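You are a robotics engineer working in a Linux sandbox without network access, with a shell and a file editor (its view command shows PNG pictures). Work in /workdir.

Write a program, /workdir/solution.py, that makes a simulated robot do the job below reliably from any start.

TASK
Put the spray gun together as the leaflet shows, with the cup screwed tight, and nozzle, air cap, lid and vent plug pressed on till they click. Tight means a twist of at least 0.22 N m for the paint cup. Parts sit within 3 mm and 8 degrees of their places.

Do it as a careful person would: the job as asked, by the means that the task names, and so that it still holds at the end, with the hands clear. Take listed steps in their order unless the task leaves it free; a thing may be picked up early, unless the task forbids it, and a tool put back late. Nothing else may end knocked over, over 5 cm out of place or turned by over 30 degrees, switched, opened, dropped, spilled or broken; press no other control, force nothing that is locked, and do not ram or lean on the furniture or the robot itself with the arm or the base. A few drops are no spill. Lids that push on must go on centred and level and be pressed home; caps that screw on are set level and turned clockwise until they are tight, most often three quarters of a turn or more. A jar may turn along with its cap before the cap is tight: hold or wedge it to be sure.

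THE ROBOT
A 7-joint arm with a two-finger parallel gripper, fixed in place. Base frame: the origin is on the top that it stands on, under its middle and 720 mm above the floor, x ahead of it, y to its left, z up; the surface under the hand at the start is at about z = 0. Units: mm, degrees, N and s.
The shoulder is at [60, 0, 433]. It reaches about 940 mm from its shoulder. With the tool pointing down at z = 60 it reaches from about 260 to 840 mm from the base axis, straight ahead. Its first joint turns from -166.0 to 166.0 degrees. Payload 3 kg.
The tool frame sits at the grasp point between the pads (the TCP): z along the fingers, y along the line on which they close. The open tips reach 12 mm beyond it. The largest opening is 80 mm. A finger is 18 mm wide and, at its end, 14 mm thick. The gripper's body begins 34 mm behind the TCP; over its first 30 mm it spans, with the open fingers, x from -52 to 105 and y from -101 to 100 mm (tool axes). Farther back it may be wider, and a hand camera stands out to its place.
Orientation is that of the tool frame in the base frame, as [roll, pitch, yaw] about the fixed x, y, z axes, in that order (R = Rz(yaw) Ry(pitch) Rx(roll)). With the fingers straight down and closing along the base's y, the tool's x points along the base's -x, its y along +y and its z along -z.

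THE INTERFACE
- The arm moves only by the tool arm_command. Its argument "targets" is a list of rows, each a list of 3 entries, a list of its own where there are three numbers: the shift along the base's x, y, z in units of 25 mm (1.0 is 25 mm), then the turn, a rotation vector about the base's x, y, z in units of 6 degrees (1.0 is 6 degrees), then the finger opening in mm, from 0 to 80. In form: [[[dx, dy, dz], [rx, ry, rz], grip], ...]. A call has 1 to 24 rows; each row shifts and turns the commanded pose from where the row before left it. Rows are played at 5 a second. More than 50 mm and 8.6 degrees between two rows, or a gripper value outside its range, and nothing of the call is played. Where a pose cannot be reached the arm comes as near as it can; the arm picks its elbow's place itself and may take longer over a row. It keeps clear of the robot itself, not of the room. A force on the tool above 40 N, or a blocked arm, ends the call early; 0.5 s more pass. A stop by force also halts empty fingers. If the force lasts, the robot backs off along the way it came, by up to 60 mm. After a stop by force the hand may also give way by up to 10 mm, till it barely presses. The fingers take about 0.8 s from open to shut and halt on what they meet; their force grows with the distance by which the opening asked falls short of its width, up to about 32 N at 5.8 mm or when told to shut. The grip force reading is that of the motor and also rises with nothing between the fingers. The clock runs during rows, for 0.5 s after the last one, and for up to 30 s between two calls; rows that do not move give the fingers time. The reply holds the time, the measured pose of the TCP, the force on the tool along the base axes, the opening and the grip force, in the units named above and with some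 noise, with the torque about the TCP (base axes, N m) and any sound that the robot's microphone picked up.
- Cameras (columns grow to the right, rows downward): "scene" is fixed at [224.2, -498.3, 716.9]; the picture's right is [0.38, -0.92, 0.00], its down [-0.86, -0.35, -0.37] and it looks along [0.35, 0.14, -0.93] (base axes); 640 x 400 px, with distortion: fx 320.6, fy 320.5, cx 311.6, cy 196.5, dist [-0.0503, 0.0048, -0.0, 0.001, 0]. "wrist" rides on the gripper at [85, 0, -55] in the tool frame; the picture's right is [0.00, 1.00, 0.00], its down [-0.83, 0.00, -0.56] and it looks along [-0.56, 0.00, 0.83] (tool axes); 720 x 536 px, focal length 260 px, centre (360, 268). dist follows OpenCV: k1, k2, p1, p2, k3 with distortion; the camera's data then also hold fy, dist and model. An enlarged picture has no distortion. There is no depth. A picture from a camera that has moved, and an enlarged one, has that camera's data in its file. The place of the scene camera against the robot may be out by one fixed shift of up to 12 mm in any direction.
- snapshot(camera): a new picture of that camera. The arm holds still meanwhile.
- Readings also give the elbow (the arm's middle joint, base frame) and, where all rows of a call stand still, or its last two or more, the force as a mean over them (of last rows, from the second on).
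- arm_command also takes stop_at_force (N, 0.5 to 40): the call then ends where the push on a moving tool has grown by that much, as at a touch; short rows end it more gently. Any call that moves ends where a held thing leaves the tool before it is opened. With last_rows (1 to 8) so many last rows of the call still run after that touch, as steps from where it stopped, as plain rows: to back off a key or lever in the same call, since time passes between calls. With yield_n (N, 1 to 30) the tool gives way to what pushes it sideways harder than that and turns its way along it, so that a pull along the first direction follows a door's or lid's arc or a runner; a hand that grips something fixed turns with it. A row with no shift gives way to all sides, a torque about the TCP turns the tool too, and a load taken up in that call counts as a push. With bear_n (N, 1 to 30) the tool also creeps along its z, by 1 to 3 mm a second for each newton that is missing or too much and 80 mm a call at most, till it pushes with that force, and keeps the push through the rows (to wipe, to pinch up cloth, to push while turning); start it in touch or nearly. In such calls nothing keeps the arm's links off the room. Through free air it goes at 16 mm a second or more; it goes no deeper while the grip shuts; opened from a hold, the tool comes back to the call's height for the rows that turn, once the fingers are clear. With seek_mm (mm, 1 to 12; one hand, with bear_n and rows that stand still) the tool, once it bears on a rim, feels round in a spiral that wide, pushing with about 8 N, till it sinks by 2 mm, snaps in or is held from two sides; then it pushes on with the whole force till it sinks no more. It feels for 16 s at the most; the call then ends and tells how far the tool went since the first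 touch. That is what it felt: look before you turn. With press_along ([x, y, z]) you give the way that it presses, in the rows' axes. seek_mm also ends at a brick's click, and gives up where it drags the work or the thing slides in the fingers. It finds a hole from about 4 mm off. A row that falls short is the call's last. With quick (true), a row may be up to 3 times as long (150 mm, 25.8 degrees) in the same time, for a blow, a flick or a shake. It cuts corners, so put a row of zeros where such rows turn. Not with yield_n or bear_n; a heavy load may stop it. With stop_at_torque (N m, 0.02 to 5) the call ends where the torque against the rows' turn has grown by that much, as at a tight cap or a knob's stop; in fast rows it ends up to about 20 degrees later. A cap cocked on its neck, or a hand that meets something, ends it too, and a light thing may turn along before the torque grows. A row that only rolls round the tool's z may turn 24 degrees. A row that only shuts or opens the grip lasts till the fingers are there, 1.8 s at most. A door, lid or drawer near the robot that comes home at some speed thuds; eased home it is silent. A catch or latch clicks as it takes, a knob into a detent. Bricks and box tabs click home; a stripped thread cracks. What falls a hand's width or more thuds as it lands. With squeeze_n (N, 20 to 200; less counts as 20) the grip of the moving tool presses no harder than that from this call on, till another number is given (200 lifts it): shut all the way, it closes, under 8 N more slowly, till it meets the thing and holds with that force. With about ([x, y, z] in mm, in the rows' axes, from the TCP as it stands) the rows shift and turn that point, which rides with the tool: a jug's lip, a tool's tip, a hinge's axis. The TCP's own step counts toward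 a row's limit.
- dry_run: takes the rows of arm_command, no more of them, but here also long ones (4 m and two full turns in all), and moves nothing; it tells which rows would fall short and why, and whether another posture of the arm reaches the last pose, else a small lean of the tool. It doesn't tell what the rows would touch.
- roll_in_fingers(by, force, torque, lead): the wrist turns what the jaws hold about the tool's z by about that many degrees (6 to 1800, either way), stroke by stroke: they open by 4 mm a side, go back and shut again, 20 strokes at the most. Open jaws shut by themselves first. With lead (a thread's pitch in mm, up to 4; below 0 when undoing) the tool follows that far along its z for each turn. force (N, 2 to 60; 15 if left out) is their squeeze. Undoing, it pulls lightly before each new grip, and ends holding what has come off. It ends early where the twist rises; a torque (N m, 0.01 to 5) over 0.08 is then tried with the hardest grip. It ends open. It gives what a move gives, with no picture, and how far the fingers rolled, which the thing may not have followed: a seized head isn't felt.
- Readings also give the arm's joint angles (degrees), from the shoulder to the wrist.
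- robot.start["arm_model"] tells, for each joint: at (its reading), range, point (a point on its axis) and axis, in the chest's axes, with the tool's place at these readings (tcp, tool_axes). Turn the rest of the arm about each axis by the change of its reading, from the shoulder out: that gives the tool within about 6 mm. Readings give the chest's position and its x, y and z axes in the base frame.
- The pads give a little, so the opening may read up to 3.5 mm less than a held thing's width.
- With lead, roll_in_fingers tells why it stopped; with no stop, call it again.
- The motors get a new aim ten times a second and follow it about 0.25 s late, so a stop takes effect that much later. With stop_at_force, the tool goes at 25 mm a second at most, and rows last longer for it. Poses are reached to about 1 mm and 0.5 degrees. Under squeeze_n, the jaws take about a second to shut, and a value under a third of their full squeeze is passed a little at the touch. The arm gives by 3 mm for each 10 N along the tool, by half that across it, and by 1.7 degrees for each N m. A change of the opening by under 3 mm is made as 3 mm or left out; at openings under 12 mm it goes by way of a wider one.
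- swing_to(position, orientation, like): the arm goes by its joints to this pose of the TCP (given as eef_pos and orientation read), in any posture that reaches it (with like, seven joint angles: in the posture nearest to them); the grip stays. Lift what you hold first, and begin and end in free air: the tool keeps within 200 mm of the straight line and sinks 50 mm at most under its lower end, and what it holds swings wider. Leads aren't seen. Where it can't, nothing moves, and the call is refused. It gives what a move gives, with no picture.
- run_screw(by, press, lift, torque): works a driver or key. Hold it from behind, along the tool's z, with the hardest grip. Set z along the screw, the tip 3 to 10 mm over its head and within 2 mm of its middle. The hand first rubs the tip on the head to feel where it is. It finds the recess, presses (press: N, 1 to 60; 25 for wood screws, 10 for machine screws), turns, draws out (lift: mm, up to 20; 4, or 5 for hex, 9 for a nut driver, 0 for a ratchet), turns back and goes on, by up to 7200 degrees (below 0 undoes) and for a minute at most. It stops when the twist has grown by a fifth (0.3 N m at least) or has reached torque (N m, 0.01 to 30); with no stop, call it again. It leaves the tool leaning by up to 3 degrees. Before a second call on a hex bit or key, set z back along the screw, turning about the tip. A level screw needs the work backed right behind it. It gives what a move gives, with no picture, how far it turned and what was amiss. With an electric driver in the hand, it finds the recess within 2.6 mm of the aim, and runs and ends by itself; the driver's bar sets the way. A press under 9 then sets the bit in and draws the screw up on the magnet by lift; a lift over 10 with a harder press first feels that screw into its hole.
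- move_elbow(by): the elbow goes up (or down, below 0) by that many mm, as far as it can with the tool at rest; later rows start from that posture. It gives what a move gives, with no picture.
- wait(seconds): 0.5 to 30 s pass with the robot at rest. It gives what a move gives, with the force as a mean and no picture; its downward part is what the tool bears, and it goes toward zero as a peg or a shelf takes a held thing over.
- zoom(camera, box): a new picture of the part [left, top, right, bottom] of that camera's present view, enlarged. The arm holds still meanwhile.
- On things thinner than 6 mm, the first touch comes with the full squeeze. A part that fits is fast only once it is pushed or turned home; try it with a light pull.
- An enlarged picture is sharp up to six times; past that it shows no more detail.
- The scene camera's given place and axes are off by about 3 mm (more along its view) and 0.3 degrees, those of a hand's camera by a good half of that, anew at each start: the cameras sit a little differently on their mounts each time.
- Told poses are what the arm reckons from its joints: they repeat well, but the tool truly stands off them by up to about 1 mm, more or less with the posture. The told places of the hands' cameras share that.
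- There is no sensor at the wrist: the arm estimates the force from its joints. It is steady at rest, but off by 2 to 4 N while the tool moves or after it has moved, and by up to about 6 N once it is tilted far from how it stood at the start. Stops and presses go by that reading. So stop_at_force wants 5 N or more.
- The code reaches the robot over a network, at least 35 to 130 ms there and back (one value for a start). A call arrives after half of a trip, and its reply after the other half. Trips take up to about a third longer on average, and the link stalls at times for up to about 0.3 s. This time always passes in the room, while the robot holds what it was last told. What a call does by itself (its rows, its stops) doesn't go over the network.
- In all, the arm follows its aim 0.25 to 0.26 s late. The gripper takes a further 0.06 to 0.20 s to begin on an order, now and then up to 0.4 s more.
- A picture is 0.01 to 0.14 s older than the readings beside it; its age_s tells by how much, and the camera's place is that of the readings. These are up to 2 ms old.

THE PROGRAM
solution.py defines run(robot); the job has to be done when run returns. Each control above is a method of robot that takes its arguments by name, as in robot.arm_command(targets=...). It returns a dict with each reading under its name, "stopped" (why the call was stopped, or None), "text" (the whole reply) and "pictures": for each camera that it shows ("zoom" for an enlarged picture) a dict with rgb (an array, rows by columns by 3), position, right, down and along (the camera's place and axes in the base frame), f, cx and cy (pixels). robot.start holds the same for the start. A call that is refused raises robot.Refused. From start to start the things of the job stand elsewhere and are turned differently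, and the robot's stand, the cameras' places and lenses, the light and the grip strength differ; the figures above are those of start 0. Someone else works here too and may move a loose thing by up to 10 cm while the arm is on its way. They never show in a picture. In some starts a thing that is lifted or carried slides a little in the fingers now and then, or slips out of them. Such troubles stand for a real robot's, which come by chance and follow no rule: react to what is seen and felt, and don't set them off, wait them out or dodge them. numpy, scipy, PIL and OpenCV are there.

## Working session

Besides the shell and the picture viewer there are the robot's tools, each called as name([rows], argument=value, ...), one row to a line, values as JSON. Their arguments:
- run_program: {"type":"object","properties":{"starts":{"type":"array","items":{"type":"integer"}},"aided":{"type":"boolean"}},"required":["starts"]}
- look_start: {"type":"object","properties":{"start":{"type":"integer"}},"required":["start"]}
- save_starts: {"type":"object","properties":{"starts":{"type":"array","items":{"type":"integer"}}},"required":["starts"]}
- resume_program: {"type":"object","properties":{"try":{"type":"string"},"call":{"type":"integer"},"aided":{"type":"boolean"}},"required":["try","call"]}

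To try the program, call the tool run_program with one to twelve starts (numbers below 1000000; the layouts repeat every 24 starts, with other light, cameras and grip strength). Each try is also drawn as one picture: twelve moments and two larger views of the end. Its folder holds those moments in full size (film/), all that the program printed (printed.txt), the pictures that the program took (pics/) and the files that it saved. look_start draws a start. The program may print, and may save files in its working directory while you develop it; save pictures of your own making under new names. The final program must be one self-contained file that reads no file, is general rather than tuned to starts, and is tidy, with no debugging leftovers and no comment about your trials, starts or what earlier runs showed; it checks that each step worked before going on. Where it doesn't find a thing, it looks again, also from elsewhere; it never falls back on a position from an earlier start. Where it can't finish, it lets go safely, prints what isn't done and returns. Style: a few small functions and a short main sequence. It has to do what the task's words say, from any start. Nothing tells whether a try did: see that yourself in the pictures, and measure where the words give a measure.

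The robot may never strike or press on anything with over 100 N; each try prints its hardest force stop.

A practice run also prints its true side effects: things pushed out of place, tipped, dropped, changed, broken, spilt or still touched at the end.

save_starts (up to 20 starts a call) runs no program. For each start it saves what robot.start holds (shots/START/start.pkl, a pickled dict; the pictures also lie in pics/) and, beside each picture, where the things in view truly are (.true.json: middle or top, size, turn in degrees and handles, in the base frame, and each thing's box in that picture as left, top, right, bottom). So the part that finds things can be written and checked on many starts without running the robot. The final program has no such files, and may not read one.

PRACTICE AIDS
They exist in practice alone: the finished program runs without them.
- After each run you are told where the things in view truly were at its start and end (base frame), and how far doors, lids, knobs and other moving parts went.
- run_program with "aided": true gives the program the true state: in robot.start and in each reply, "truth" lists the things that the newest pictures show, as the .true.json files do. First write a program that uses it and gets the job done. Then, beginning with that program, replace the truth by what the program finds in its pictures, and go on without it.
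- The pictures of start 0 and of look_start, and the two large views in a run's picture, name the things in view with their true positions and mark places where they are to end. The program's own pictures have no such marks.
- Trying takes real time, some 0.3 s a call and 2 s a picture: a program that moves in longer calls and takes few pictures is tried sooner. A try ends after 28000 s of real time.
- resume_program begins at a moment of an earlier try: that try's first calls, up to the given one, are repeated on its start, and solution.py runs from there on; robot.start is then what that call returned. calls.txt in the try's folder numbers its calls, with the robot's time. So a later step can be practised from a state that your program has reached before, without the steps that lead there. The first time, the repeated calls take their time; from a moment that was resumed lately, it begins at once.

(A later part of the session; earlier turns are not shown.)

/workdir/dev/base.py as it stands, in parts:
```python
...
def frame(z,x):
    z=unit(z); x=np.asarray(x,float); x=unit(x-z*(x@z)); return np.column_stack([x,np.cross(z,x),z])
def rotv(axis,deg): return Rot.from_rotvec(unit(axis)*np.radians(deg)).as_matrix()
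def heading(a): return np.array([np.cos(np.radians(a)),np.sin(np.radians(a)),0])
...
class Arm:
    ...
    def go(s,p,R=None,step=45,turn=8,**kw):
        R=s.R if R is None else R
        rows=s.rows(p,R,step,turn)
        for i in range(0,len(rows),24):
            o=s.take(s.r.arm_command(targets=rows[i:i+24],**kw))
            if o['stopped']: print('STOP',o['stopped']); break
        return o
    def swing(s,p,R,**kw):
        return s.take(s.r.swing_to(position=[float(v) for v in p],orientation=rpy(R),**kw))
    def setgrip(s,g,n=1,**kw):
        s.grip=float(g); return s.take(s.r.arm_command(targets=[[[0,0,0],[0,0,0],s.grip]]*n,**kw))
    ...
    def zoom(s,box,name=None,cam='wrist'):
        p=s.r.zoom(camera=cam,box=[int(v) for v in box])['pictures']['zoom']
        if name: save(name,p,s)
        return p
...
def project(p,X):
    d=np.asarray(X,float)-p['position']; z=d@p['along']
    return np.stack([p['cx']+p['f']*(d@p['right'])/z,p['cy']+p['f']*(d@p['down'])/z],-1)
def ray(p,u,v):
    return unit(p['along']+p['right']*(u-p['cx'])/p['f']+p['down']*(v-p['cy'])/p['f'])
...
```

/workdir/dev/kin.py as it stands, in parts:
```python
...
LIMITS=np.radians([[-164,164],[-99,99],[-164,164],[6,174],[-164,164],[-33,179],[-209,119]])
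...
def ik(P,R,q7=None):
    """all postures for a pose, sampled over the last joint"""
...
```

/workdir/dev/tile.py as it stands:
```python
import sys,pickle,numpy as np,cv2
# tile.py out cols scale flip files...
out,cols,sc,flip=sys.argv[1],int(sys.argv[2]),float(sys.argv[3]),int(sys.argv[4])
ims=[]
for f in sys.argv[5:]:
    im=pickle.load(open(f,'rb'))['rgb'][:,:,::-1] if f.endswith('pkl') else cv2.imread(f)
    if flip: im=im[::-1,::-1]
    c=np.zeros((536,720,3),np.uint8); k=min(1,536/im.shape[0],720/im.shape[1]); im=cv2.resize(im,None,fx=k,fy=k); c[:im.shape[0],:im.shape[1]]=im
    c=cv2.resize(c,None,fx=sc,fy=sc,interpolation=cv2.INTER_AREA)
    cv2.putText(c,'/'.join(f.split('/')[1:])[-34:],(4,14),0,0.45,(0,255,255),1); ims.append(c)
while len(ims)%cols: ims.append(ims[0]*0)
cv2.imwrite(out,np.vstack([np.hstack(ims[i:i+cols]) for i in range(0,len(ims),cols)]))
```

View /workdir/tmp/a.png

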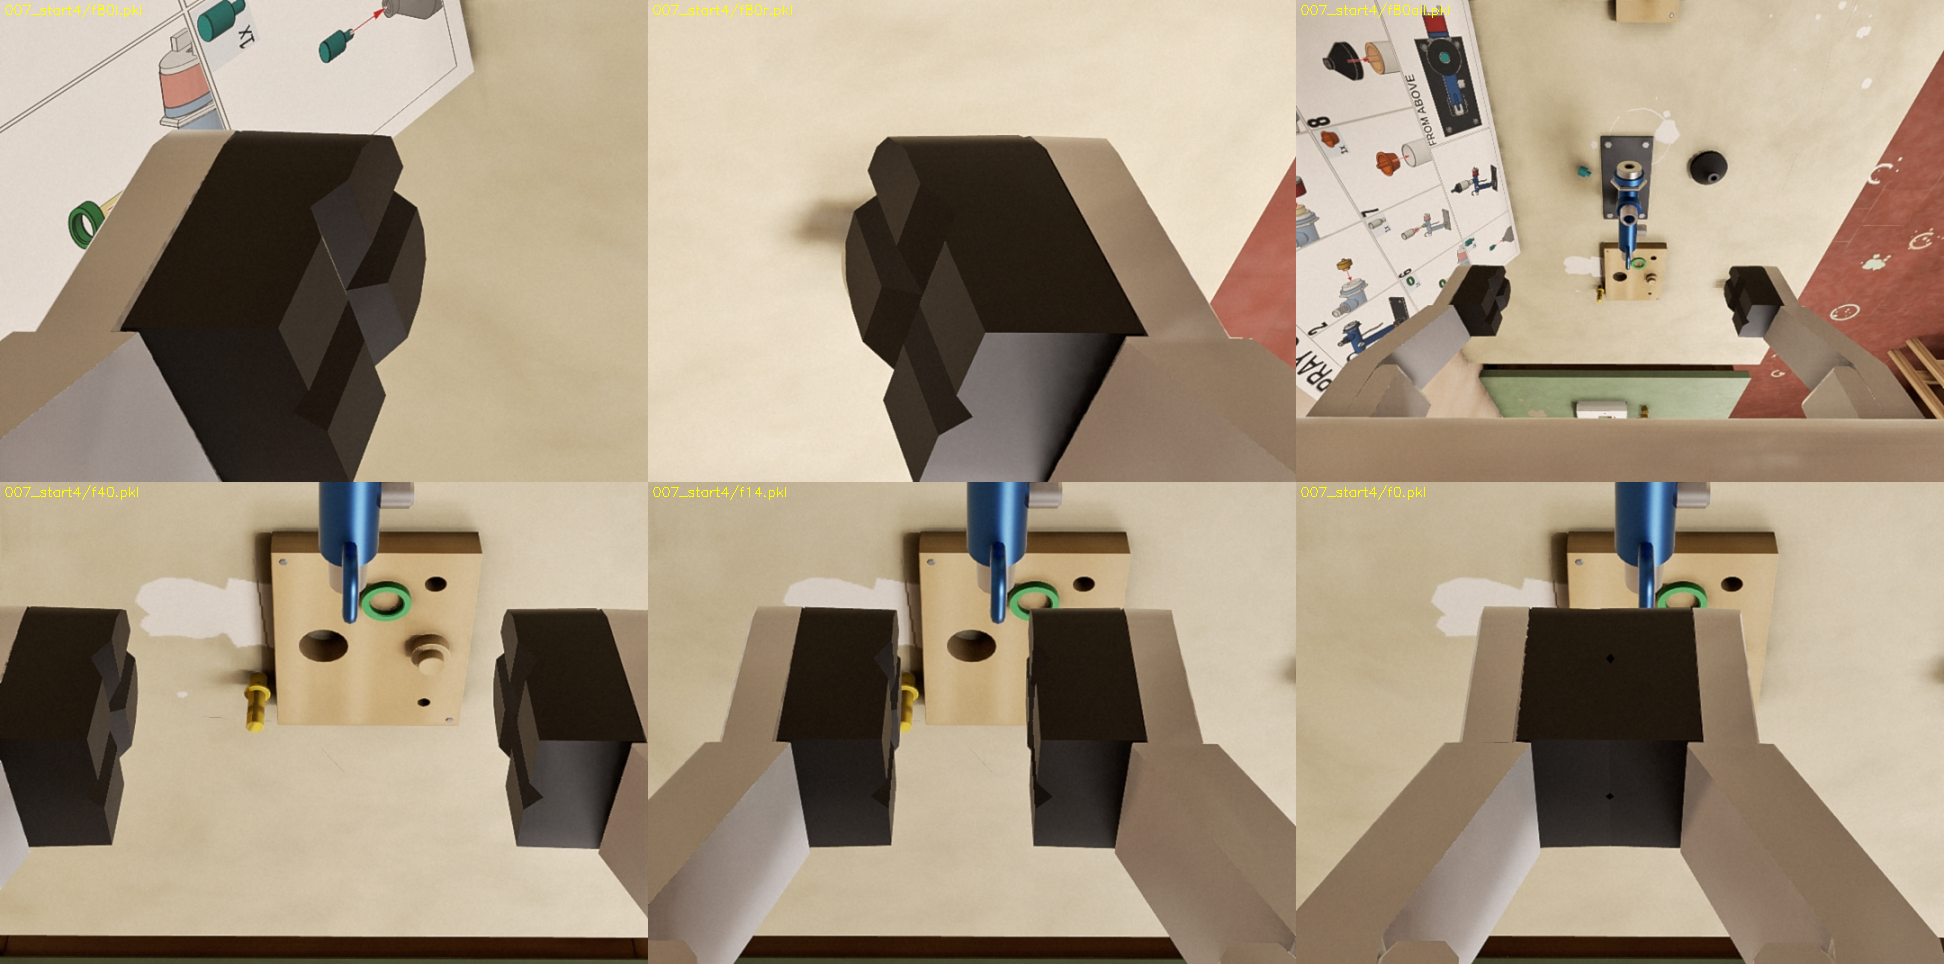

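```bash
cd /workdir; cat > dev/meas.py <<'E'
import sys; sys.path.insert(0,'/workdir/dev')
from base import *
np.set_printoptions(precision=2,suppress=True,linewidth=200)
def load(f): return pickle.load(open(f,'rb'))
def tri(obs):
    A=np.zeros((3,3));b=np.zeros(3)
    for p,u,v in obs:
        r=ray(p,u,v); M=np.eye(3)-np.outer(r,r); A+=M; b+=M@p['position']
    X=np.linalg.solve(A,b)
    return X,[np.linalg.norm(project(p,X)-[u,v]).round(1) for p,u,v in obs]
def ortho(p,O,e1,e2,ext,res=0.2,grid=10):
    """picture of the plane O + a e1 + b e2 with a grid"""
    a=np.arange(ext[0],ext[1],res); b=np.arange(ext[3],ext[2],-res)
    X=np.asarray(O,float)+a[None,:,None]*np.asarray(e1,float)+b[:,None,None]*np.asarray(e2,float)
    uv=project(p,X).astype(np.float32)
    im=cv2.remap(p['rgb'],uv[...,0],uv[...,1],cv2.INTER_CUBIC)[:,:,::-1].copy()
    o=im.copy()
    for t in np.arange(np.ceil(ext[0]/grid)*grid,ext[1],grid):
        x=int(round((t-ext[0])/res)); cv2.line(o,(x,0),(x,im.shape[0]),(0,255,0),1); cv2.putText(im,'%d'%t,(x+2,12),0,0.35,(255,255,255),1);cv2.putText(o,'%d'%t,(x+2,12),0,0.35,(255,255,255),1)
    for t in np.arange(np.ceil(ext[2]/grid)*grid,ext[3],grid):
        y=int(round((ext[3]-t)/res)); cv2.line(o,(0,y),(im.shape[1],y),(0,255,0),1); cv2.putText(im,'%d'%t,(2,y-2),0,0.35,(255,255,255),1);cv2.putText(o,'%d'%t,(2,y-2),0,0.35,(255,255,255),1)
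    return cv2.addWeighted(im,0.7,o,0.3,0)
E
cat > tmp/t.py <<'E'
import sys; sys.path.insert(0,'/workdir/dev')
from meas import *
P={i:load(f'runs/005_start5/gz{i}.pkl') for i in range(7)}
k=1/0.9
def o(i,x,y):
    col,row={0:(0,0),1:(1,0),2:(2,0),3:(0,1),5:(1,1),6:(2,1)}[i]
    return P[i],(x-648*col)*k,(y-482*row)*k
I,e=tri([o(0,322,294),o(1,969,331),o(3,355,803),o(5,933,799),o(6,1566,770)]); print('inlet',I,e)
N,e=tri([o(5,846,668),o(6,1566,601)]); print('nose',N,e)
for ob in [[o(0,290,217),o(1,937,85),o(3,280,553),o(5,959,543),o(6,1639,548)],[o(0,534,216),o(1,1201,86),o(5,1124,699),o(6,1638,756)],[o(1,940,178),o(3,356,615),o(5,886,613),o(6,1528,548)]]:
    print('bolt',*tri(ob))
for ob in [[o(0,271,197),o(1,916,61),o(3,251,548),o(5,960,510),o(6,1662,522)],[o(0,552,196),o(1,1225,63),o(5,1149,695),o(6,1655,765)]]:
    print('corner',*tri(ob))
u=heading(-45); O=np.array([I[0],I[1],0])
a=ortho(P[2],O,u,[0,0,1],(-130,70,0,200),0.22); b=ortho(P[0],O+[0,0,N[2]],u,heading(45),(-130,70,-60,60),0.22)
c=np.zeros((a.shape[0],b.shape[1],3),np.uint8); c[:b.shape[0]]=b
cv2.imwrite('tmp/a.png',np.hstack([a,c]))
E
python3 tmp/t.py
```

```text
inlet [ 527.77 -107.71  158.28] [np.float64(2.3), np.float64(1.2), np.float64(2.0), np.float64(2.1), np.float64(1.4)]
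nose [ 560.25 -139.83  124.05] [np.float64(0.5), np.float64(0.5)]
bolt [ 520.72 -140.35    6.28] [np.float64(1.4), np.float64(0.4), np.float64(0.8), np.float64(0.4), np.float64(1.9)]
bolt [424.54 -44.48   6.73] [np.float64(0.9), np.float64(0.3), np.float64(0.7), np.float64(0.7)]
bolt [ 560.79 -100.26    5.17] [np.float64(0.6), np.float64(0.8), np.float64(0.3), np.float64(1.7)]
corner [ 520.49 -155.91    1.45] [np.float64(1.9), np.float64(0.6), np.float64(1.2), np.float64(0.7), np.float64(1.1)]
corner [408.8  -44.34   2.48] [np.float64(1.5), np.float64(0.3), np.float64(0.8), np.float64(0.6)]
```

View /workdir/tmp/a.png

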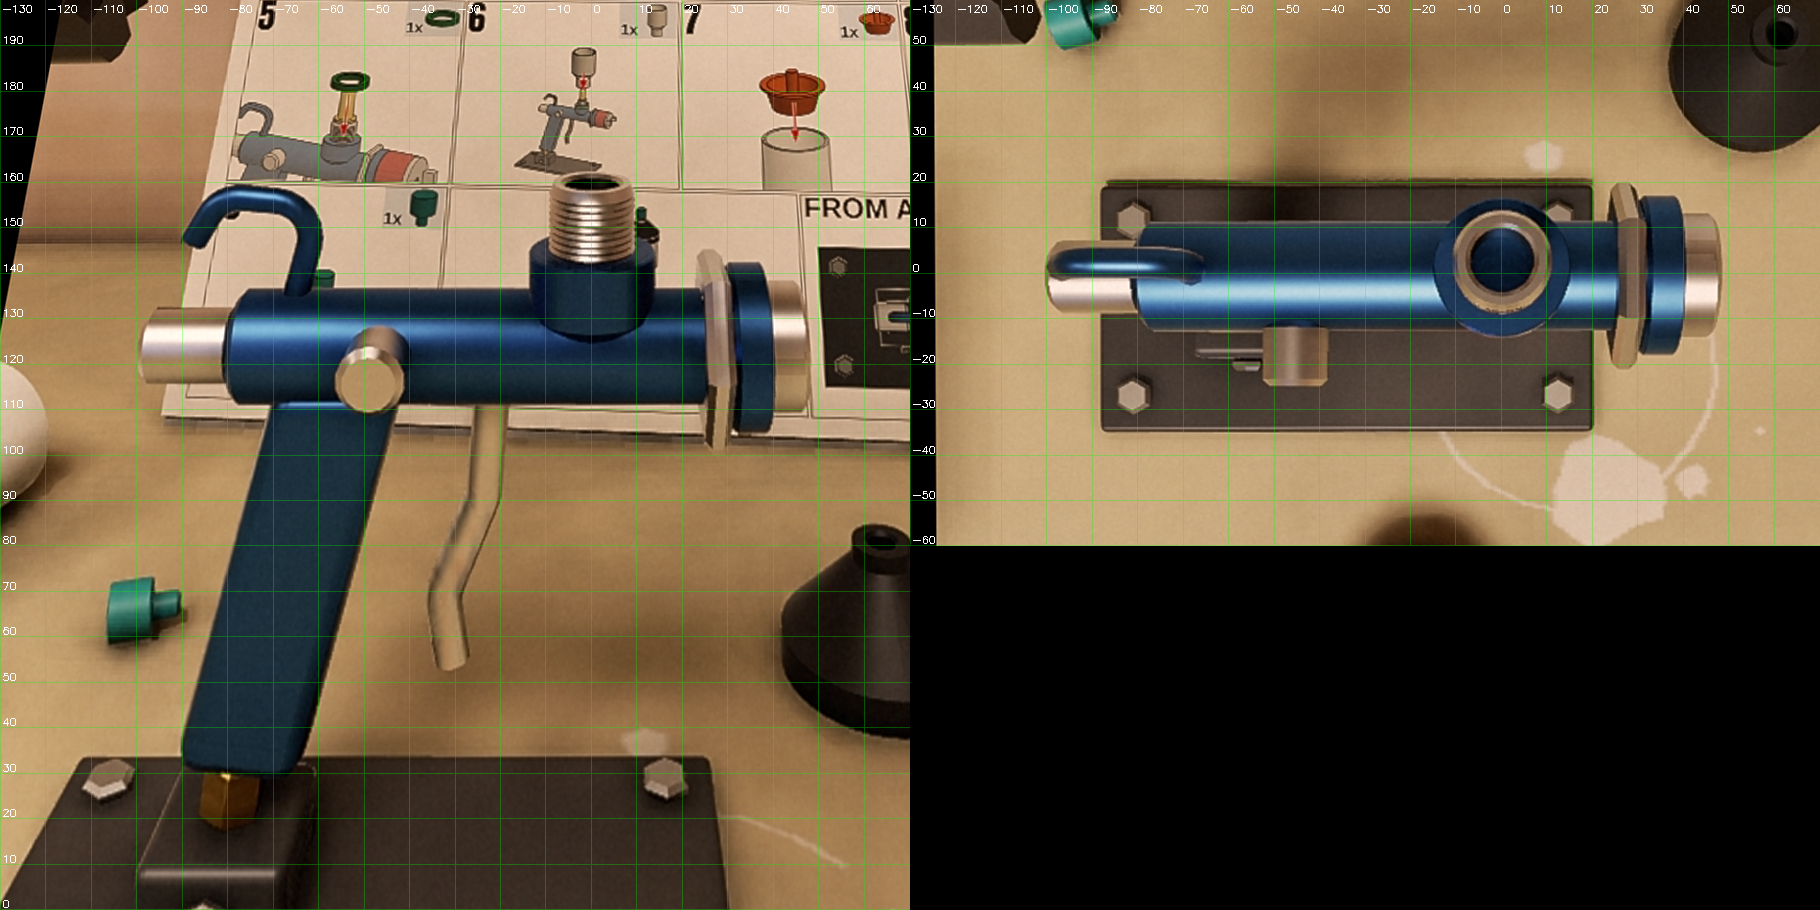

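```bash
cd /workdir; cat > tmp/t.py <<'E'
import sys,json; sys.path.insert(0,'/workdir/dev')
from meas import *
def rays(p,uv):
    uv=np.asarray(uv,float).reshape(-1,2)
    K=np.array([[p['f'],0,p['cx']],[0,p.get('fy',p['f']),p['cy']],[0,0,1]])
    n=cv2.undistortPoints(uv[:,None],K,np.asarray(p.get('dist',np.zeros(5)),float))[:,0]
    return p['along']+n[:,:1]*p['right']+n[:,1:]*p['down']
G={}
for i in range(24):
    s=load(f'shots/{i}/start.pkl'); out=[]
    T={}
    for c in ['scene','wrist']:
        for t in json.load(open(f'shots/{i}/pics/000_{c}.true.json'))['things']: T[t['name']]=t
    for c in ['scene','wrist']:
        p=s['pictures'][c]; hsv=cv2.cvtColor(cv2.GaussianBlur(p['rgb'],(0,0),0.7),cv2.COLOR_RGB2HSV).astype(float)
        m=((hsv[...,0]*2>192)&(hsv[...,0]*2<235)&(hsv[...,1]>110)&(hsv[...,2]>35)).astype(np.uint8)
        n,lab=cv2.connectedComponents(cv2.dilate(m,np.ones((7,7))))
        c2=[]
        for k in range(1,n):
            v,u=np.nonzero((lab==k)&(m>0))
            r=rays(p,[[u.mean(),v.mean()]])[0]; t=(110-p['position'][2])/r[2]
            X=p['position']+r*t
            if t>0: c2.append((int(len(u)*(t/p['f'])**2),X[:2].round()))
        c2.sort(key=lambda x:-x[0]); out.append([(a,b.tolist()) for a,b in c2[:3] if a>100])
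    u=heading(T['air cap']['yaw']+180)
    print(i,out,'cap-g',((np.array(T['air cap']['centre'][:2])-out[1][0][1])@u[:2]).round() if out[1] else '')
E
python3 tmp/t.py
```

```text
0 [[(1651, [482.0, -289.0])], [(1653, [480.0, -299.0]), (619, [635.0, -715.0]), (317, [297.0, -454.0])]] cap-g 319.0
1 [[(2688, [476.0, 141.0]), (177, [411.0, -40.0])], [(3004, [481.0, 122.0]), (195, [446.0, -56.0])]] cap-g 316.0
2 [[(722, [561.0, 152.0])], [(3056, [553.0, 122.0]), (355, [629.0, -42.0])]] cap-g 317.0
3 [[(2030, [412.0, 295.0]), (1023, [-398.0, -1578.0])], [(5551, [404.0, 299.0])]] cap-g 336.0
4 [[(1999, [591.0, -186.0])], [(652, [622.0, -196.0]), (546, [545.0, -196.0]), (273, [892.0, -711.0])]] cap-g 361.0
5 [[(2255, [494.0, -89.0])], [(1425, [502.0, -83.0])]] cap-g 326.0
6 [[(1927, [420.0, 261.0]), (195, [-384.0, -734.0])], [(2427, [438.0, 289.0])]] cap-g 326.0
7 [[], [(2582, [304.0, 583.0]), (981, [899.0, 725.0]), (253, [430.0, 417.0])]] cap-g 323.0
8 [[(1725, [95.0, 509.0]), (271, [-276.0, 656.0]), (122, [36.0, 746.0])], [(2211, [71.0, 495.0])]] cap-g 339.0
9 [[(1413, [300.0, 596.0]), (272, [300.0, 526.0])], [(2166, [299.0, 588.0])]] cap-g 328.0
10 [[(1882, [479.0, -293.0])], [(936, [509.0, -300.0]), (446, [439.0, -300.0]), (109, [365.0, -418.0])]] cap-g 348.0
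11 [[(2636, [346.0, 256.0]), (556, [-461.0, -1490.0])], [(1618, [360.0, 247.0]), (355, [436.0, 246.0]), (105, [527.0, 430.0])]] cap-g 330.0
12 [[(2418, [548.0, 215.0]), (118, [641.0, 105.0])], [(1337, [549.0, 235.0])]] cap-g 344.0
13 [[(2374, [408.0, 261.0]), (720, [1708.0, -1296.0]), (541, [1134.0, -1729.0])], [(4881, [431.0, 276.0]), (513, [1625.0, -1099.0])]] cap-g 340.0
14 [[(3222, [354.0, 264.0])], [(1962, [373.0, 291.0]), (962, [1553.0, -1048.0]), (103, [261.0, 501.0])]] cap-g 320.0
15 [[(3002, [452.0, 144.0]), (131, [496.0, 281.0])], [(2749, [449.0, 151.0]), (1960, [319.0, 580.0]), (101, [465.0, 347.0])]] cap-g 341.0
16 [[(126, [640.0, 215.0]), (115, [588.0, 170.0])], [(1939, [589.0, 162.0]), (578, [1121.0, 17.0]), (261, [611.0, -27.0])]] cap-g 321.0
17 [[(1498, [215.0, -443.0])], [(2154, [219.0, -434.0])]] cap-g 328.0
18 [[(602, [-849.0, 1658.0]), (231, [567.0, 299.0])], [(1190, [565.0, 291.0])]] cap-g 345.0
19 [[(3178, [454.0, 250.0]), (273, [583.0, 406.0])], [(1276, [491.0, 237.0]), (822, [468.0, 701.0]), (596, [383.0, 256.0])]] cap-g 299.0
20 [[(2617, [446.0, 140.0]), (438, [-719.0, -74.0])], [(5133, [454.0, 149.0]), (265, [596.0, 282.0])]] cap-g 336.0
21 [[(2027, [316.0, 297.0])], [(1911, [250.0, 759.0]), (1481, [327.0, 294.0]), (332, [242.0, 304.0])]] cap-g 390.0
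22 [[(2373, [620.0, 209.0])], [(2921, [624.0, 208.0])]] cap-g 327.0
23 [[(1668, [439.0, 253.0])], [(2813, [455.0, 250.0]), (217, [530.0, 406.0])]] cap-g 335.0
```

```bash
cd /workdir; cat >> dev/meas.py <<'E'
import json
def undist(p):
    if 'dist' not in p: return p
    K=np.array([[p['f'],0,p['cx']],[0,p['fy'],p['cy']],[0,0,1]]); K2=K.copy(); K2[1,1]=p['f']
    q=dict(p); q['rgb']=cv2.undistort(p['rgb'],K,np.asarray(p['dist'],float),None,K2); return q
def truth(i):
    T={}
    for c in ['scene','wrist']:
        for t in json.load(open(f'/workdir/shots/{i%24}/pics/000_{c}.true.json'))['things']: T[t['name']]=t
    return T
def gunframe(i):
    T=truth(i); a=T['air cap']['yaw']+180; u,v=heading(a),heading(a+90)
    O=np.array(T['air cap']['centre'])*[1,1,0]-290.3*u+18.5*v
    return O,u,v
E
cat > tmp/t.py <<'E'
import sys; sys.path.insert(0,'/workdir/dev')
from meas import *
for i in range(24):
    T=truth(i); O,u,v=gunframe(i); a=T['air cap']['yaw']+180
    f=lambda X:'(%4d,%4d)'%((np.array(X)-O)@u,(np.array(X)-O)@v)
    L=T.get('spray gun leaflet')
    print('%2d'%i,O[:2].round(),'base',f([60,0,0]),' '.join(n[-4:]+f(T[n]['centre']) for n in ['cup seal','paint strainer','paint cup','cup sieve','cup lid','vent plug']),('leaf'+f(L['centre'])+' %d'%((L['yaw']-a+180)%360-180)) if L else '')
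ims=[]
for i in [8,10,4,18,3,20]:
    p=undist(load(f'shots/{i}/start.pkl')['pictures']['scene'])
    ims.append(ortho(p,[0,0,100],[1,0,0],[0,1,0],(-300,250,-270,270),1.0,50))
cv2.imwrite('tmp/a.png',np.vstack([np.hstack(ims[:3]),np.hstack(ims[3:])]))
E
python3 tmp/t.py
```

```text
 0 [ 451. -297.] base ( 391,-296) seal(-304, -35) iner(  22, 124)  cup( -27,-104) ieve( 101,-118)  lid( 363,  92) plug( -56,  97) leaf(  52, 267) -2
 1 [457. 109.] base ( 358,-203) seal(-317, -53) iner(-438,  79)  cup( -80,-177) ieve( -96, -85)  lid(  83, -70) plug(-167,  53) 
 2 [528. 109.] base ( 408,-253) seal(-269, -53) iner(-266,-133)  cup(-158, -64) ieve( 109, -51)  lid( 257, 127) plug(  29,-126) 
 3 [450. 297.] base (-389,-296) seal(-221, -34) iner( -44, 166)  cup( -81,-158) ieve( 191,-159)  lid(  43, 112) plug(-237, 117) 
 4 [ 551. -197.] base ( 491,-196) seal(-225, -25) iner(-321,  54)  cup(-313,-254) ieve( 226,  68)  lid( -21,-128) plug( -28,  67) leaf(   1, 292) -3
 5 [ 528. -108.] base (-406,-254) seal(-269, -53) iner(-337, 103)  cup(-228, 132) ieve( -26,-100)  lid(  83,  80) plug(-133,  93) leaf(  42, 302) -4
 6 [462. 316.] base (-507,  60) seal(-224, -59) iner( -71,-232)  cup(  27, 139) ieve( 159,  81)  lid( 321,  97) plug(-173,  -4) leaf( -78, 308) 1
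 7 [297. 550.] base ( 550,-236) seal(-247, -53) iner( -10, 109)  cup(  98, -91) ieve( -12,-133)  lid( 399,  66) plug(-157,  46) leaf(  53, 288) -8
 8 [108. 528.] base (-406,-339) seal(-269, -53) iner( -24, 129)  cup(-171, 116) ieve(  47,-113)  lid( 148,-145) plug(-305,  81) leaf(  -2, 298) -3
 9 [297. 550.] base ( 550,-236) seal(-224, -54) iner(  88,  75)  cup( -40, 112) ieve( 129,   0)  lid(   8,-163) plug(-162, -13) 
10 [ 451. -297.] base ( 391,-296) seal(-307, -43) iner(   7,-123)  cup(-140,-116) ieve( 324, 188)  lid( 366,  52) plug( -77,  75) leaf( -39, 231) -5
11 [400. 247.] base (-339,-246) seal(-307, -16) iner(-186, 105)  cup( -29, 127) ieve( 406, -69)  lid( 230,  81) plug(-122,   1) leaf(  55, 294) -1
12 [528. 180.] base ( 458,-203) seal(-225, -50) iner(-367,-111)  cup(   8,  96) ieve( 163,-197)  lid(  71,-199) plug(-257,  80) 
13 [462. 316.] base (-507,  60) seal(-269, -53) iner(-384,-215)  cup( -90,-127) ieve(  88,  47)  lid( 217,-179) plug( -53, 101) 
14 [391. 316.] base (-457,  10) seal(-318, -23) iner(  72, -62)  cup(-145, 106) ieve( -68,-135)  lid( 177, 117) plug( -88, -55) leaf( -57, 309) 4
15 [500. 147.] base (-439,-146) seal(-308, -49) iner(-112,   2)  cup( -12, 127) ieve(  76,-133)  lid(  90, 118) plug(  -6, -81) leaf( -73, 296) -6
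16 [563. 144.] base ( 457,-253) seal(-269, -53) iner(  12, 125)  cup(-252,  88) ieve( 251,-146)  lid(  93,  33) plug( -35, -70) 
17 [ 245. -462.] base (-457, 195) seal(-308, -41) iner( -75,  26)  cup(-146,-161) ieve( 110, -49)  lid( 117,  73) plug(-317,  81) 
18 [528. 250.] base ( 508,-154) seal(-316,   0) iner( -26,  74)  cup(  29, -57) ieve( 294, 135)  lid( 100,-159) plug(-149,  83) leaf( -67, 260) 8
19 [500. 247.] base (-439,-246) seal(-269, -53) iner(-105,  -4)  cup(-128, 125) ieve( 222, -85)  lid( 119, -72) plug(-340, -91) 
20 [500. 147.] base (-439,-146) seal(-308, -41) iner(  -3,  87)  cup(-125,-129) ieve( 386, -77)  lid(  14,-126) plug(-178,  32) 
21 [350. 297.] base (-289,-296) seal(-314, -55) iner( 106,  52)  cup( -54, -92) ieve( 117,-185)  lid( 389,  76) plug(-363,  22) leaf(  -6, 271) -11
22 [599. 180.] base ( 508,-253) seal(-306, -45) iner(  59, -41)  cup(  46, 105) ieve( 234, 140)  lid( 165,-132) plug(-270,-108) 
23 [500. 246.] base (-439,-246) seal(-269, -53) iner(-116, -77)  cup(   5,-145) ieve( -81,  94)  lid( 107, 126) plug(-166, 131) 
```

View /workdir/tmp/a.png

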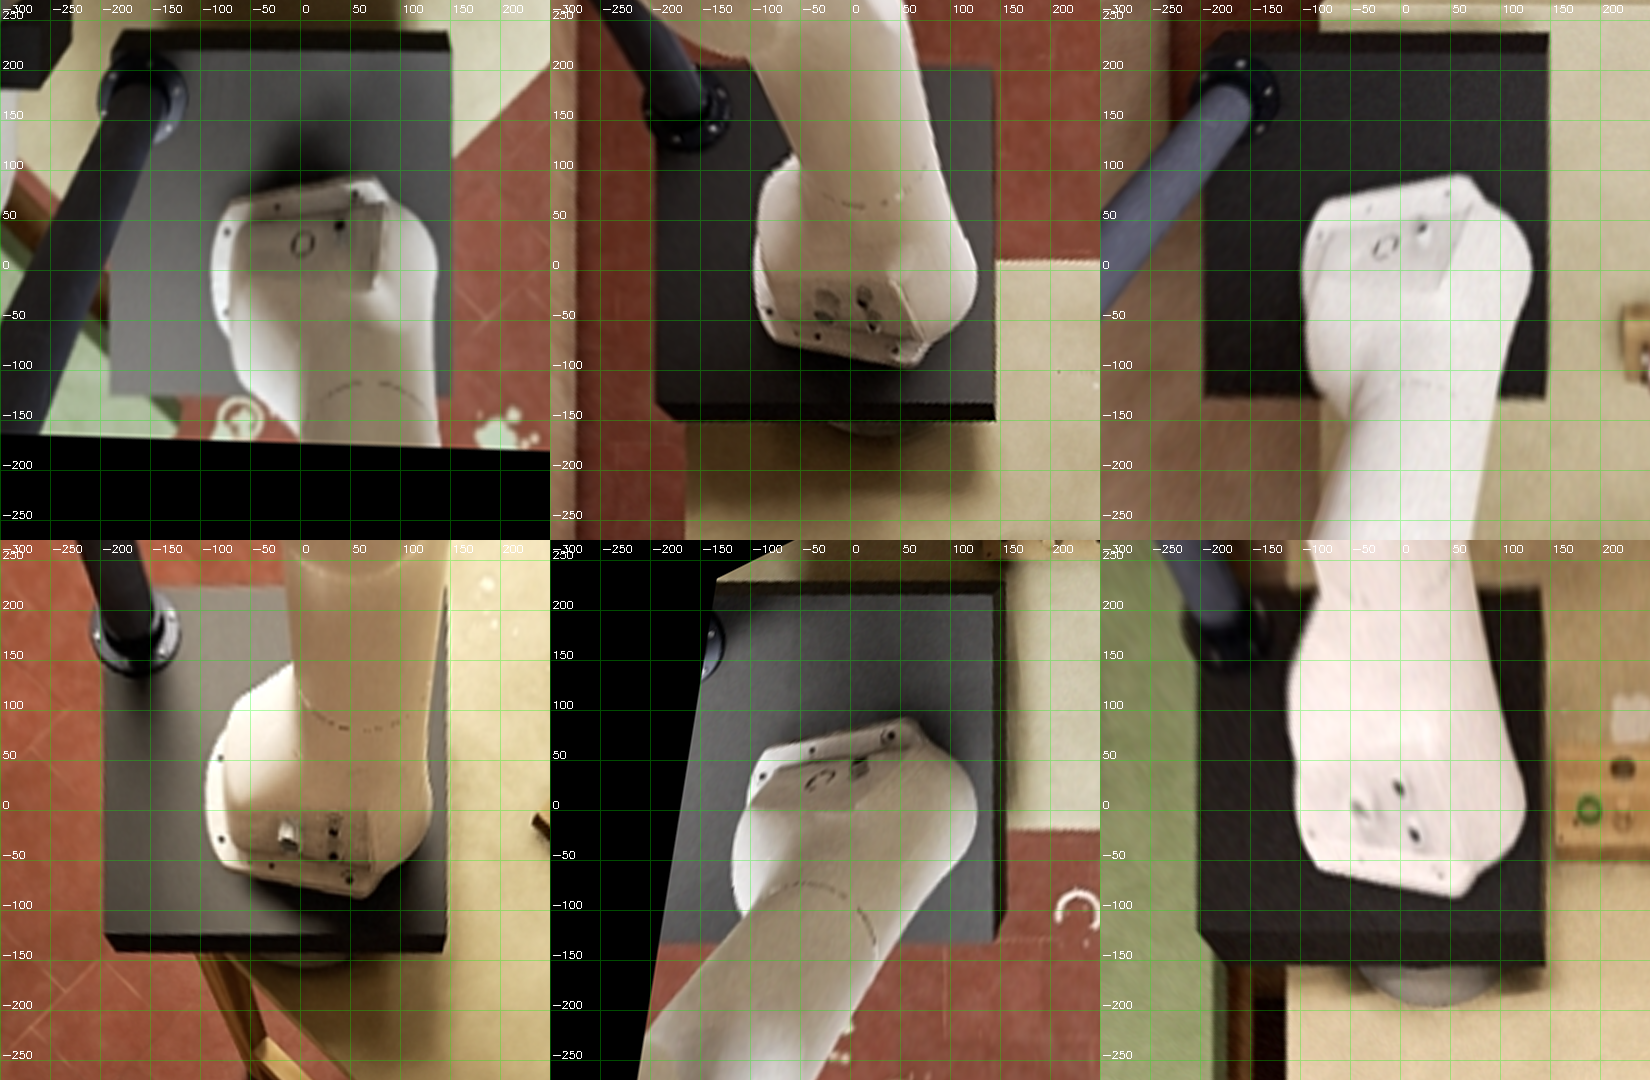

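```bash
cd /workdir; cat >> dev/kin.py <<'E'
def best_q(P,R,q0):
    Q=ik(np.asarray(P,float),R)
    if not len(Q): return None
    m=np.minimum(Q-LIMITS[:,0],LIMITS[:,1]-Q)
    c=np.abs(Q-q0).max(1)*0.3+(np.maximum(0,0.35-m)**2).sum(1)*20+0.3*np.abs(Q[:,2])+0.2*np.abs(Q[:,4])
    return Q[np.argmin(c)]
def goto(a,P,R):
    q=best_q(P,R,np.radians(a.o['joint angles']))
    return a.swing(P,R,like=np.degrees(q).tolist())
E
cat dev/base.py dev/kin.py > solution.py; cat >> solution.py <<'E'
np.set_printoptions(precision=1,suppress=True,linewidth=200)
def run(robot):
    a=Arm(robot)
    sc=robot.start['pictures']['scene']
    P=sc['position']+sc['along']*520; print(P)
    for n,x in [('side',sc['right']),('front',-sc['along'])]:
        R=frame(sc['down'],x)
        goto(a,P+sc['down']*100,R); a.zoom([200,100,440,290],'hand_'+n,'scene')
    goto(a,[450,-350,250],frame([0,0,-1],[-1,0,0]))
    a.setgrip(30,2)
    for ax,t in [('y',0),('y',30),('y',40),('y',50),('y',60),('y',72),('y',-20),('y',-32),('y',-45),('x',20),('x',35),('x',-35)]:
        R=frame([0,0,-1],-heading(-40))@rotv([0,1,0] if ax=='y' else [1,0,0],t)
        X=np.array([430,-370,110.])
        goto(a,X,R); a.setgrip(30,3)
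        o=a.go(X-[0,0,115],step=5,stop_at_force=6)
        print(ax,t,'up in tool',(R.T@[0,0,1]*100),'z',a.p[2],o['ft_force'],o['wrist_torque'],o['joint angles'])
        if t==0: print(o['text'])
        a.go(X+[0,0,20])
E
```

```text
(no output)
```

run_program(starts=[5])

```text
start 5: the program ran to its end; ended at 119 s after 54 calls; force stops 0; side effects: none; picture: runs/008_start5/film.png
truly, at the start (base frame, mm): paint strainer middle [362.0, 204.0, 19.0], turned 109.0 degrees; cup seal middle [299.0, 45.0, 29.0], turned -45.0 degrees; cup sieve middle [438.0, -160.0, 16.0], turned -112.0 degrees; fluid nozzle middle [665.0, -273.0, 28.0], turned 45.0 degrees; air cap middle [720.0, -326.0, 35.0], turned 135.0 degrees; paint cup middle [460.0, 147.0, 24.0], turned -150.0 degrees; cup lid middle [644.0, -110.0, 18.0], turned 179.0 degrees; vent plug middle [500.0, 53.0, 8.0], turned -30.0 degrees; spray gun leaflet middle [772.0, 76.0, 133.0], turned -49.0 degrees
truly, at the end (base frame, mm): paint strainer middle [362.0, 204.0, 19.0], turned 109.0 degrees; cup seal middle [299.0, 45.0, 29.0], turned -45.0 degrees; cup sieve middle [438.0, -160.0, 16.0], turned -112.0 degrees; fluid nozzle middle [665.0, -273.0, 28.0], turned 45.0 degrees; air cap middle [720.0, -326.0, 35.0], turned 135.0 degrees; paint cup middle [460.0, 147.0, 24.0], turned -150.0 degrees; cup lid middle [644.0, -110.0, 18.0], turned 179.0 degrees; vent plug middle [500.0, 53.0, 8.0], turned -30.0 degrees
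stopped in row 22: the force on the tool changed by as much as was asked; the commanded pose now lies on the row's line, as far along as the tool got
y 40 up in tool [ 64.3   0.  -76.6] z 15.3 [-0.8, -0.9, 3.5] [-0.05, -0.15, 0.03] [-41.7, 61.1, -2.8, 87.3, 0.0, 71.6, -3.8]
STOP stopped in row 22: the force on the tool changed by as much as was asked; the commanded pose now lies on the row's line, as far along as the tool got
y 50 up in tool [ 76.6   0.  -64.3] z 15.2 [-1.9, -2.1, 4.2] [0.14, -0.38, -0.19] [-42.5, 69.3, -1.8, 72.9, -1.3, 87.9, -3.2]
STOP stopped in row 19: the force on the tool changed by as much as was asked; the commanded pose now lies on the row's line, as far along as the tool got
y 60 up in tool [ 86.6   0.  -50. ] z 22.5 [-1.5, -1.5, 3.1] [-0.06, -0.41, -0.21] [-42.0, 78.8, -2.7, 55.8, -0.9, 104.9, -3.7]
y 72 up in tool [ 95.1   0.  -30.9] z 81.4 [-0.5, -1.5, 3.9] [-0.15, -0.42, -0.08] [-42.8, 91.6, -1.3, 27.3, -3.3, 133.0, -4.4]
STOP stopped in row 21: the force on the tool changed by as much as was asked; the commanded pose now lies on the row's line, as far along as the tool got
y -20 up in tool [-34.2   0.  -94. ] z 15.1 [-0.4, 0.1, 0.5] [-0.03, -0.07, 0.19] [-49.1, 51.4, 3.4, 130.2, 0.5, -21.2, -8.0]
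STOP stopped in row 21: the force on the tool changed by as much as was asked; the commanded pose now lies on the row's line, as far along as the tool got
y -32 up in tool [-53.    0.  -84.8] z 15.4 [0.3, 1.3, 0.8] [-0.09, -0.02, 0.16] [-15.7, 52.7, -22.6, 116.9, 152.1, 21.7, -135.8]
y -45 up in tool [-70.7   0.  -70.7] z 45.5 [-0.4, -0.5, -1.1] [-0.06, -0.15, 0.2] [19.1, 68.7, -48.7, 128.6, 163.8, 44.5, -113.9]
STOP stopped in row 20: the force on the tool changed by as much as was asked; the commanded pose now lies on the row's line, as far along as the tool got
x 20 up in tool [  0.  -34.2 -94. ] z 22.1 [1.0, -1.2, 1.7] [0.16, 0.1, 0.1] [-10.9, 52.5, -26.1, 122.7, 4.8, 12.1, 7.1]
STOP stopped in row 18: the force on the tool changed by as much as was asked; the commanded pose now lies on the row's line, as far along as the tool got
x 35 up in tool [  0.  -57.4 -81.9] z 27.1 [0.8, -1.1, 1.4] [0.06, 0.02, 0.02] [5.0, 60.1, -37.6, 120.7, -1.6, 18.8, 21.5]
STOP stopped in row 18: the force on the tool changed by as much as was asked; the commanded pose now lies on the row's line, as far along as the tool got
x -35 up in tool [  0.   57.4 -81.9] z 27.5 [-1.8, -1.4, 2.1] [0.12, -0.14, 0.07] [-58.8, 48.8, 7.0, 113.6, 49.6, 38.4, -58.9]
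```

```bash
cd /workdir; head -22 runs/008_start5/printed.txt | cut -c1-160; cat > tmp/t.py <<'E'
import sys; sys.path.insert(0,'/workdir/dev')
from meas import *
p=load('runs/008_start5/hand_side.pkl'); a=ortho(p,p['tcp'],p['R'][:,0],-p['R'][:,2],(-150,150,-30,290),0.4,20)
p=load('runs/008_start5/hand_front.pkl'); b=ortho(p,p['tcp'],p['R'][:,1],-p['R'][:,2],(-150,150,-30,290),0.4,20)
cv2.imwrite('tmp/a.png',np.hstack([a,b]))
E
python3 tmp/t.py
```

```text
[ 513.6 -484.8  526.1]
STOP stopped in row 22: the force on the tool changed by as much as was asked; the commanded pose now lies on the row's line, as far along as the tool got
y 0 up in tool [   0.    0. -100.] z 12.9 [0.8, -0.6, 0.5] [0.15, -0.01, 0.23] [-44.0, 47.8, -0.6, 122.4, 2.1, 10.0, -6.5]
clock: 19.1
eef_pos: [430.3, -370.1, 12.9]
orientation: [-179.9, -0.2, 140.0]
ft_force: [0.8, -0.6, 0.5]
wrist_torque: [0.15, -0.01, 0.23]
gripper_width: 30.7
grasp_force: 0.0
joint angles: [-44.0, 47.8, -0.6, 122.4, 2.1, 10.0, -6.5]
elbow: [268.0, -202.0, 584.1]
joints allow a turn about the tool's z of: [170.0, -250.0]
chest position: [0.1, -0.0, 433.0]
chest axes: [[1.0, 0.0, 0.0], [0.0, 1.0, 0.0], [0.0, 0.0, 1.0]]
stopped in row 22: the force on the tool changed by as much as was asked; the commanded pose now lies on the row's line, as far along as the tool got
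STOP stopped in row 22: the force on the tool changed by as much as was asked; the commanded pose now lies on the row's line, as far along as the tool got
y 30 up in tool [ 50.    0.  -86.6] z 15.4 [-0.2, -0.9, 2.9] [0.07, -0.14, -0.03] [-42.5, 55.1, -1.9, 98.7, -0.4, 56.2, -3.5]
STOP stopped in row 22: the force on the tool changed by as much as was asked; the commanded pose now lies on the row's line, as far along as the tool got
y 40 up in tool [ 64.3   0.  -76.6] z 15.3 [-0.8, -0.9, 3.5] [-0.05, -0.15, 0.03] [-41.7, 61.1, -2.8, 87.3, 0.0, 71.6, -3.8]
STOP stopped in row 22: the force on the tool changed by as much as was asked; the commanded pose now lies on the row's line, as far along as the tool got
y 50 up in tool [ 76.6   0.  -64.3] z 15.2 [-1.9, -2.1, 4.2] [0.14, -0.38, -0.19] [-42.5, 69.3, -1.8, 72.9, -1.3, 87.9, -3.2]
```

View /workdir/tmp/a.png

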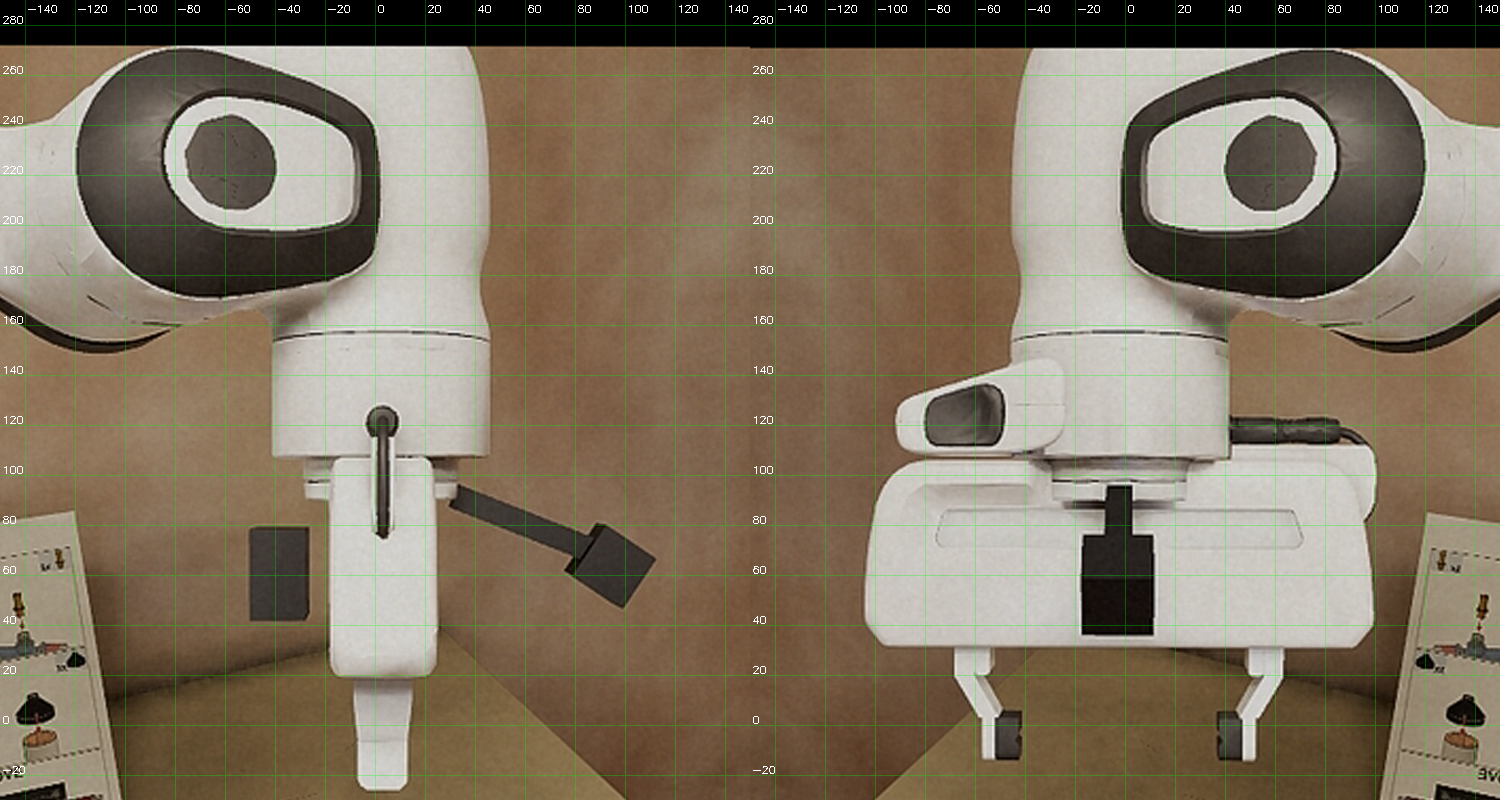

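```bash
cd /workdir
cat > tmp/t.py <<'E'
import sys; sys.path.insert(0,'/workdir/dev')
from meas import *
ims=[]
for i in [22,5]:
    p=undist(load(f'shots/{i}/start.pkl')['pictures']['scene']); O,u,v=gunframe(i)
    ims.append(ortho(p,O,u,v,(-700,900,-450,650),1.9,100))
p=load('runs/006_start5/jig1.pkl'); O,u,v=gunframe(5)
a=ortho(p,O+[0,0,16],u,v,(-360,-180,-95,45),0.25,10)
p=load('runs/006_start5/noz0_w.pkl')
b=ortho(p,O+[0,0,16],u,v,(160,340,-95,45),0.25,10)
top=np.hstack(ims); bot=np.zeros((a.shape[0],top.shape[1],3),np.uint8); bot[:,:a.shape[1]*2]=np.hstack([a,b])
cv2.imwrite('tmp/a.png',np.vstack([top,bot]))
E
python3 tmp/t.py
```

```text
(no output)
```

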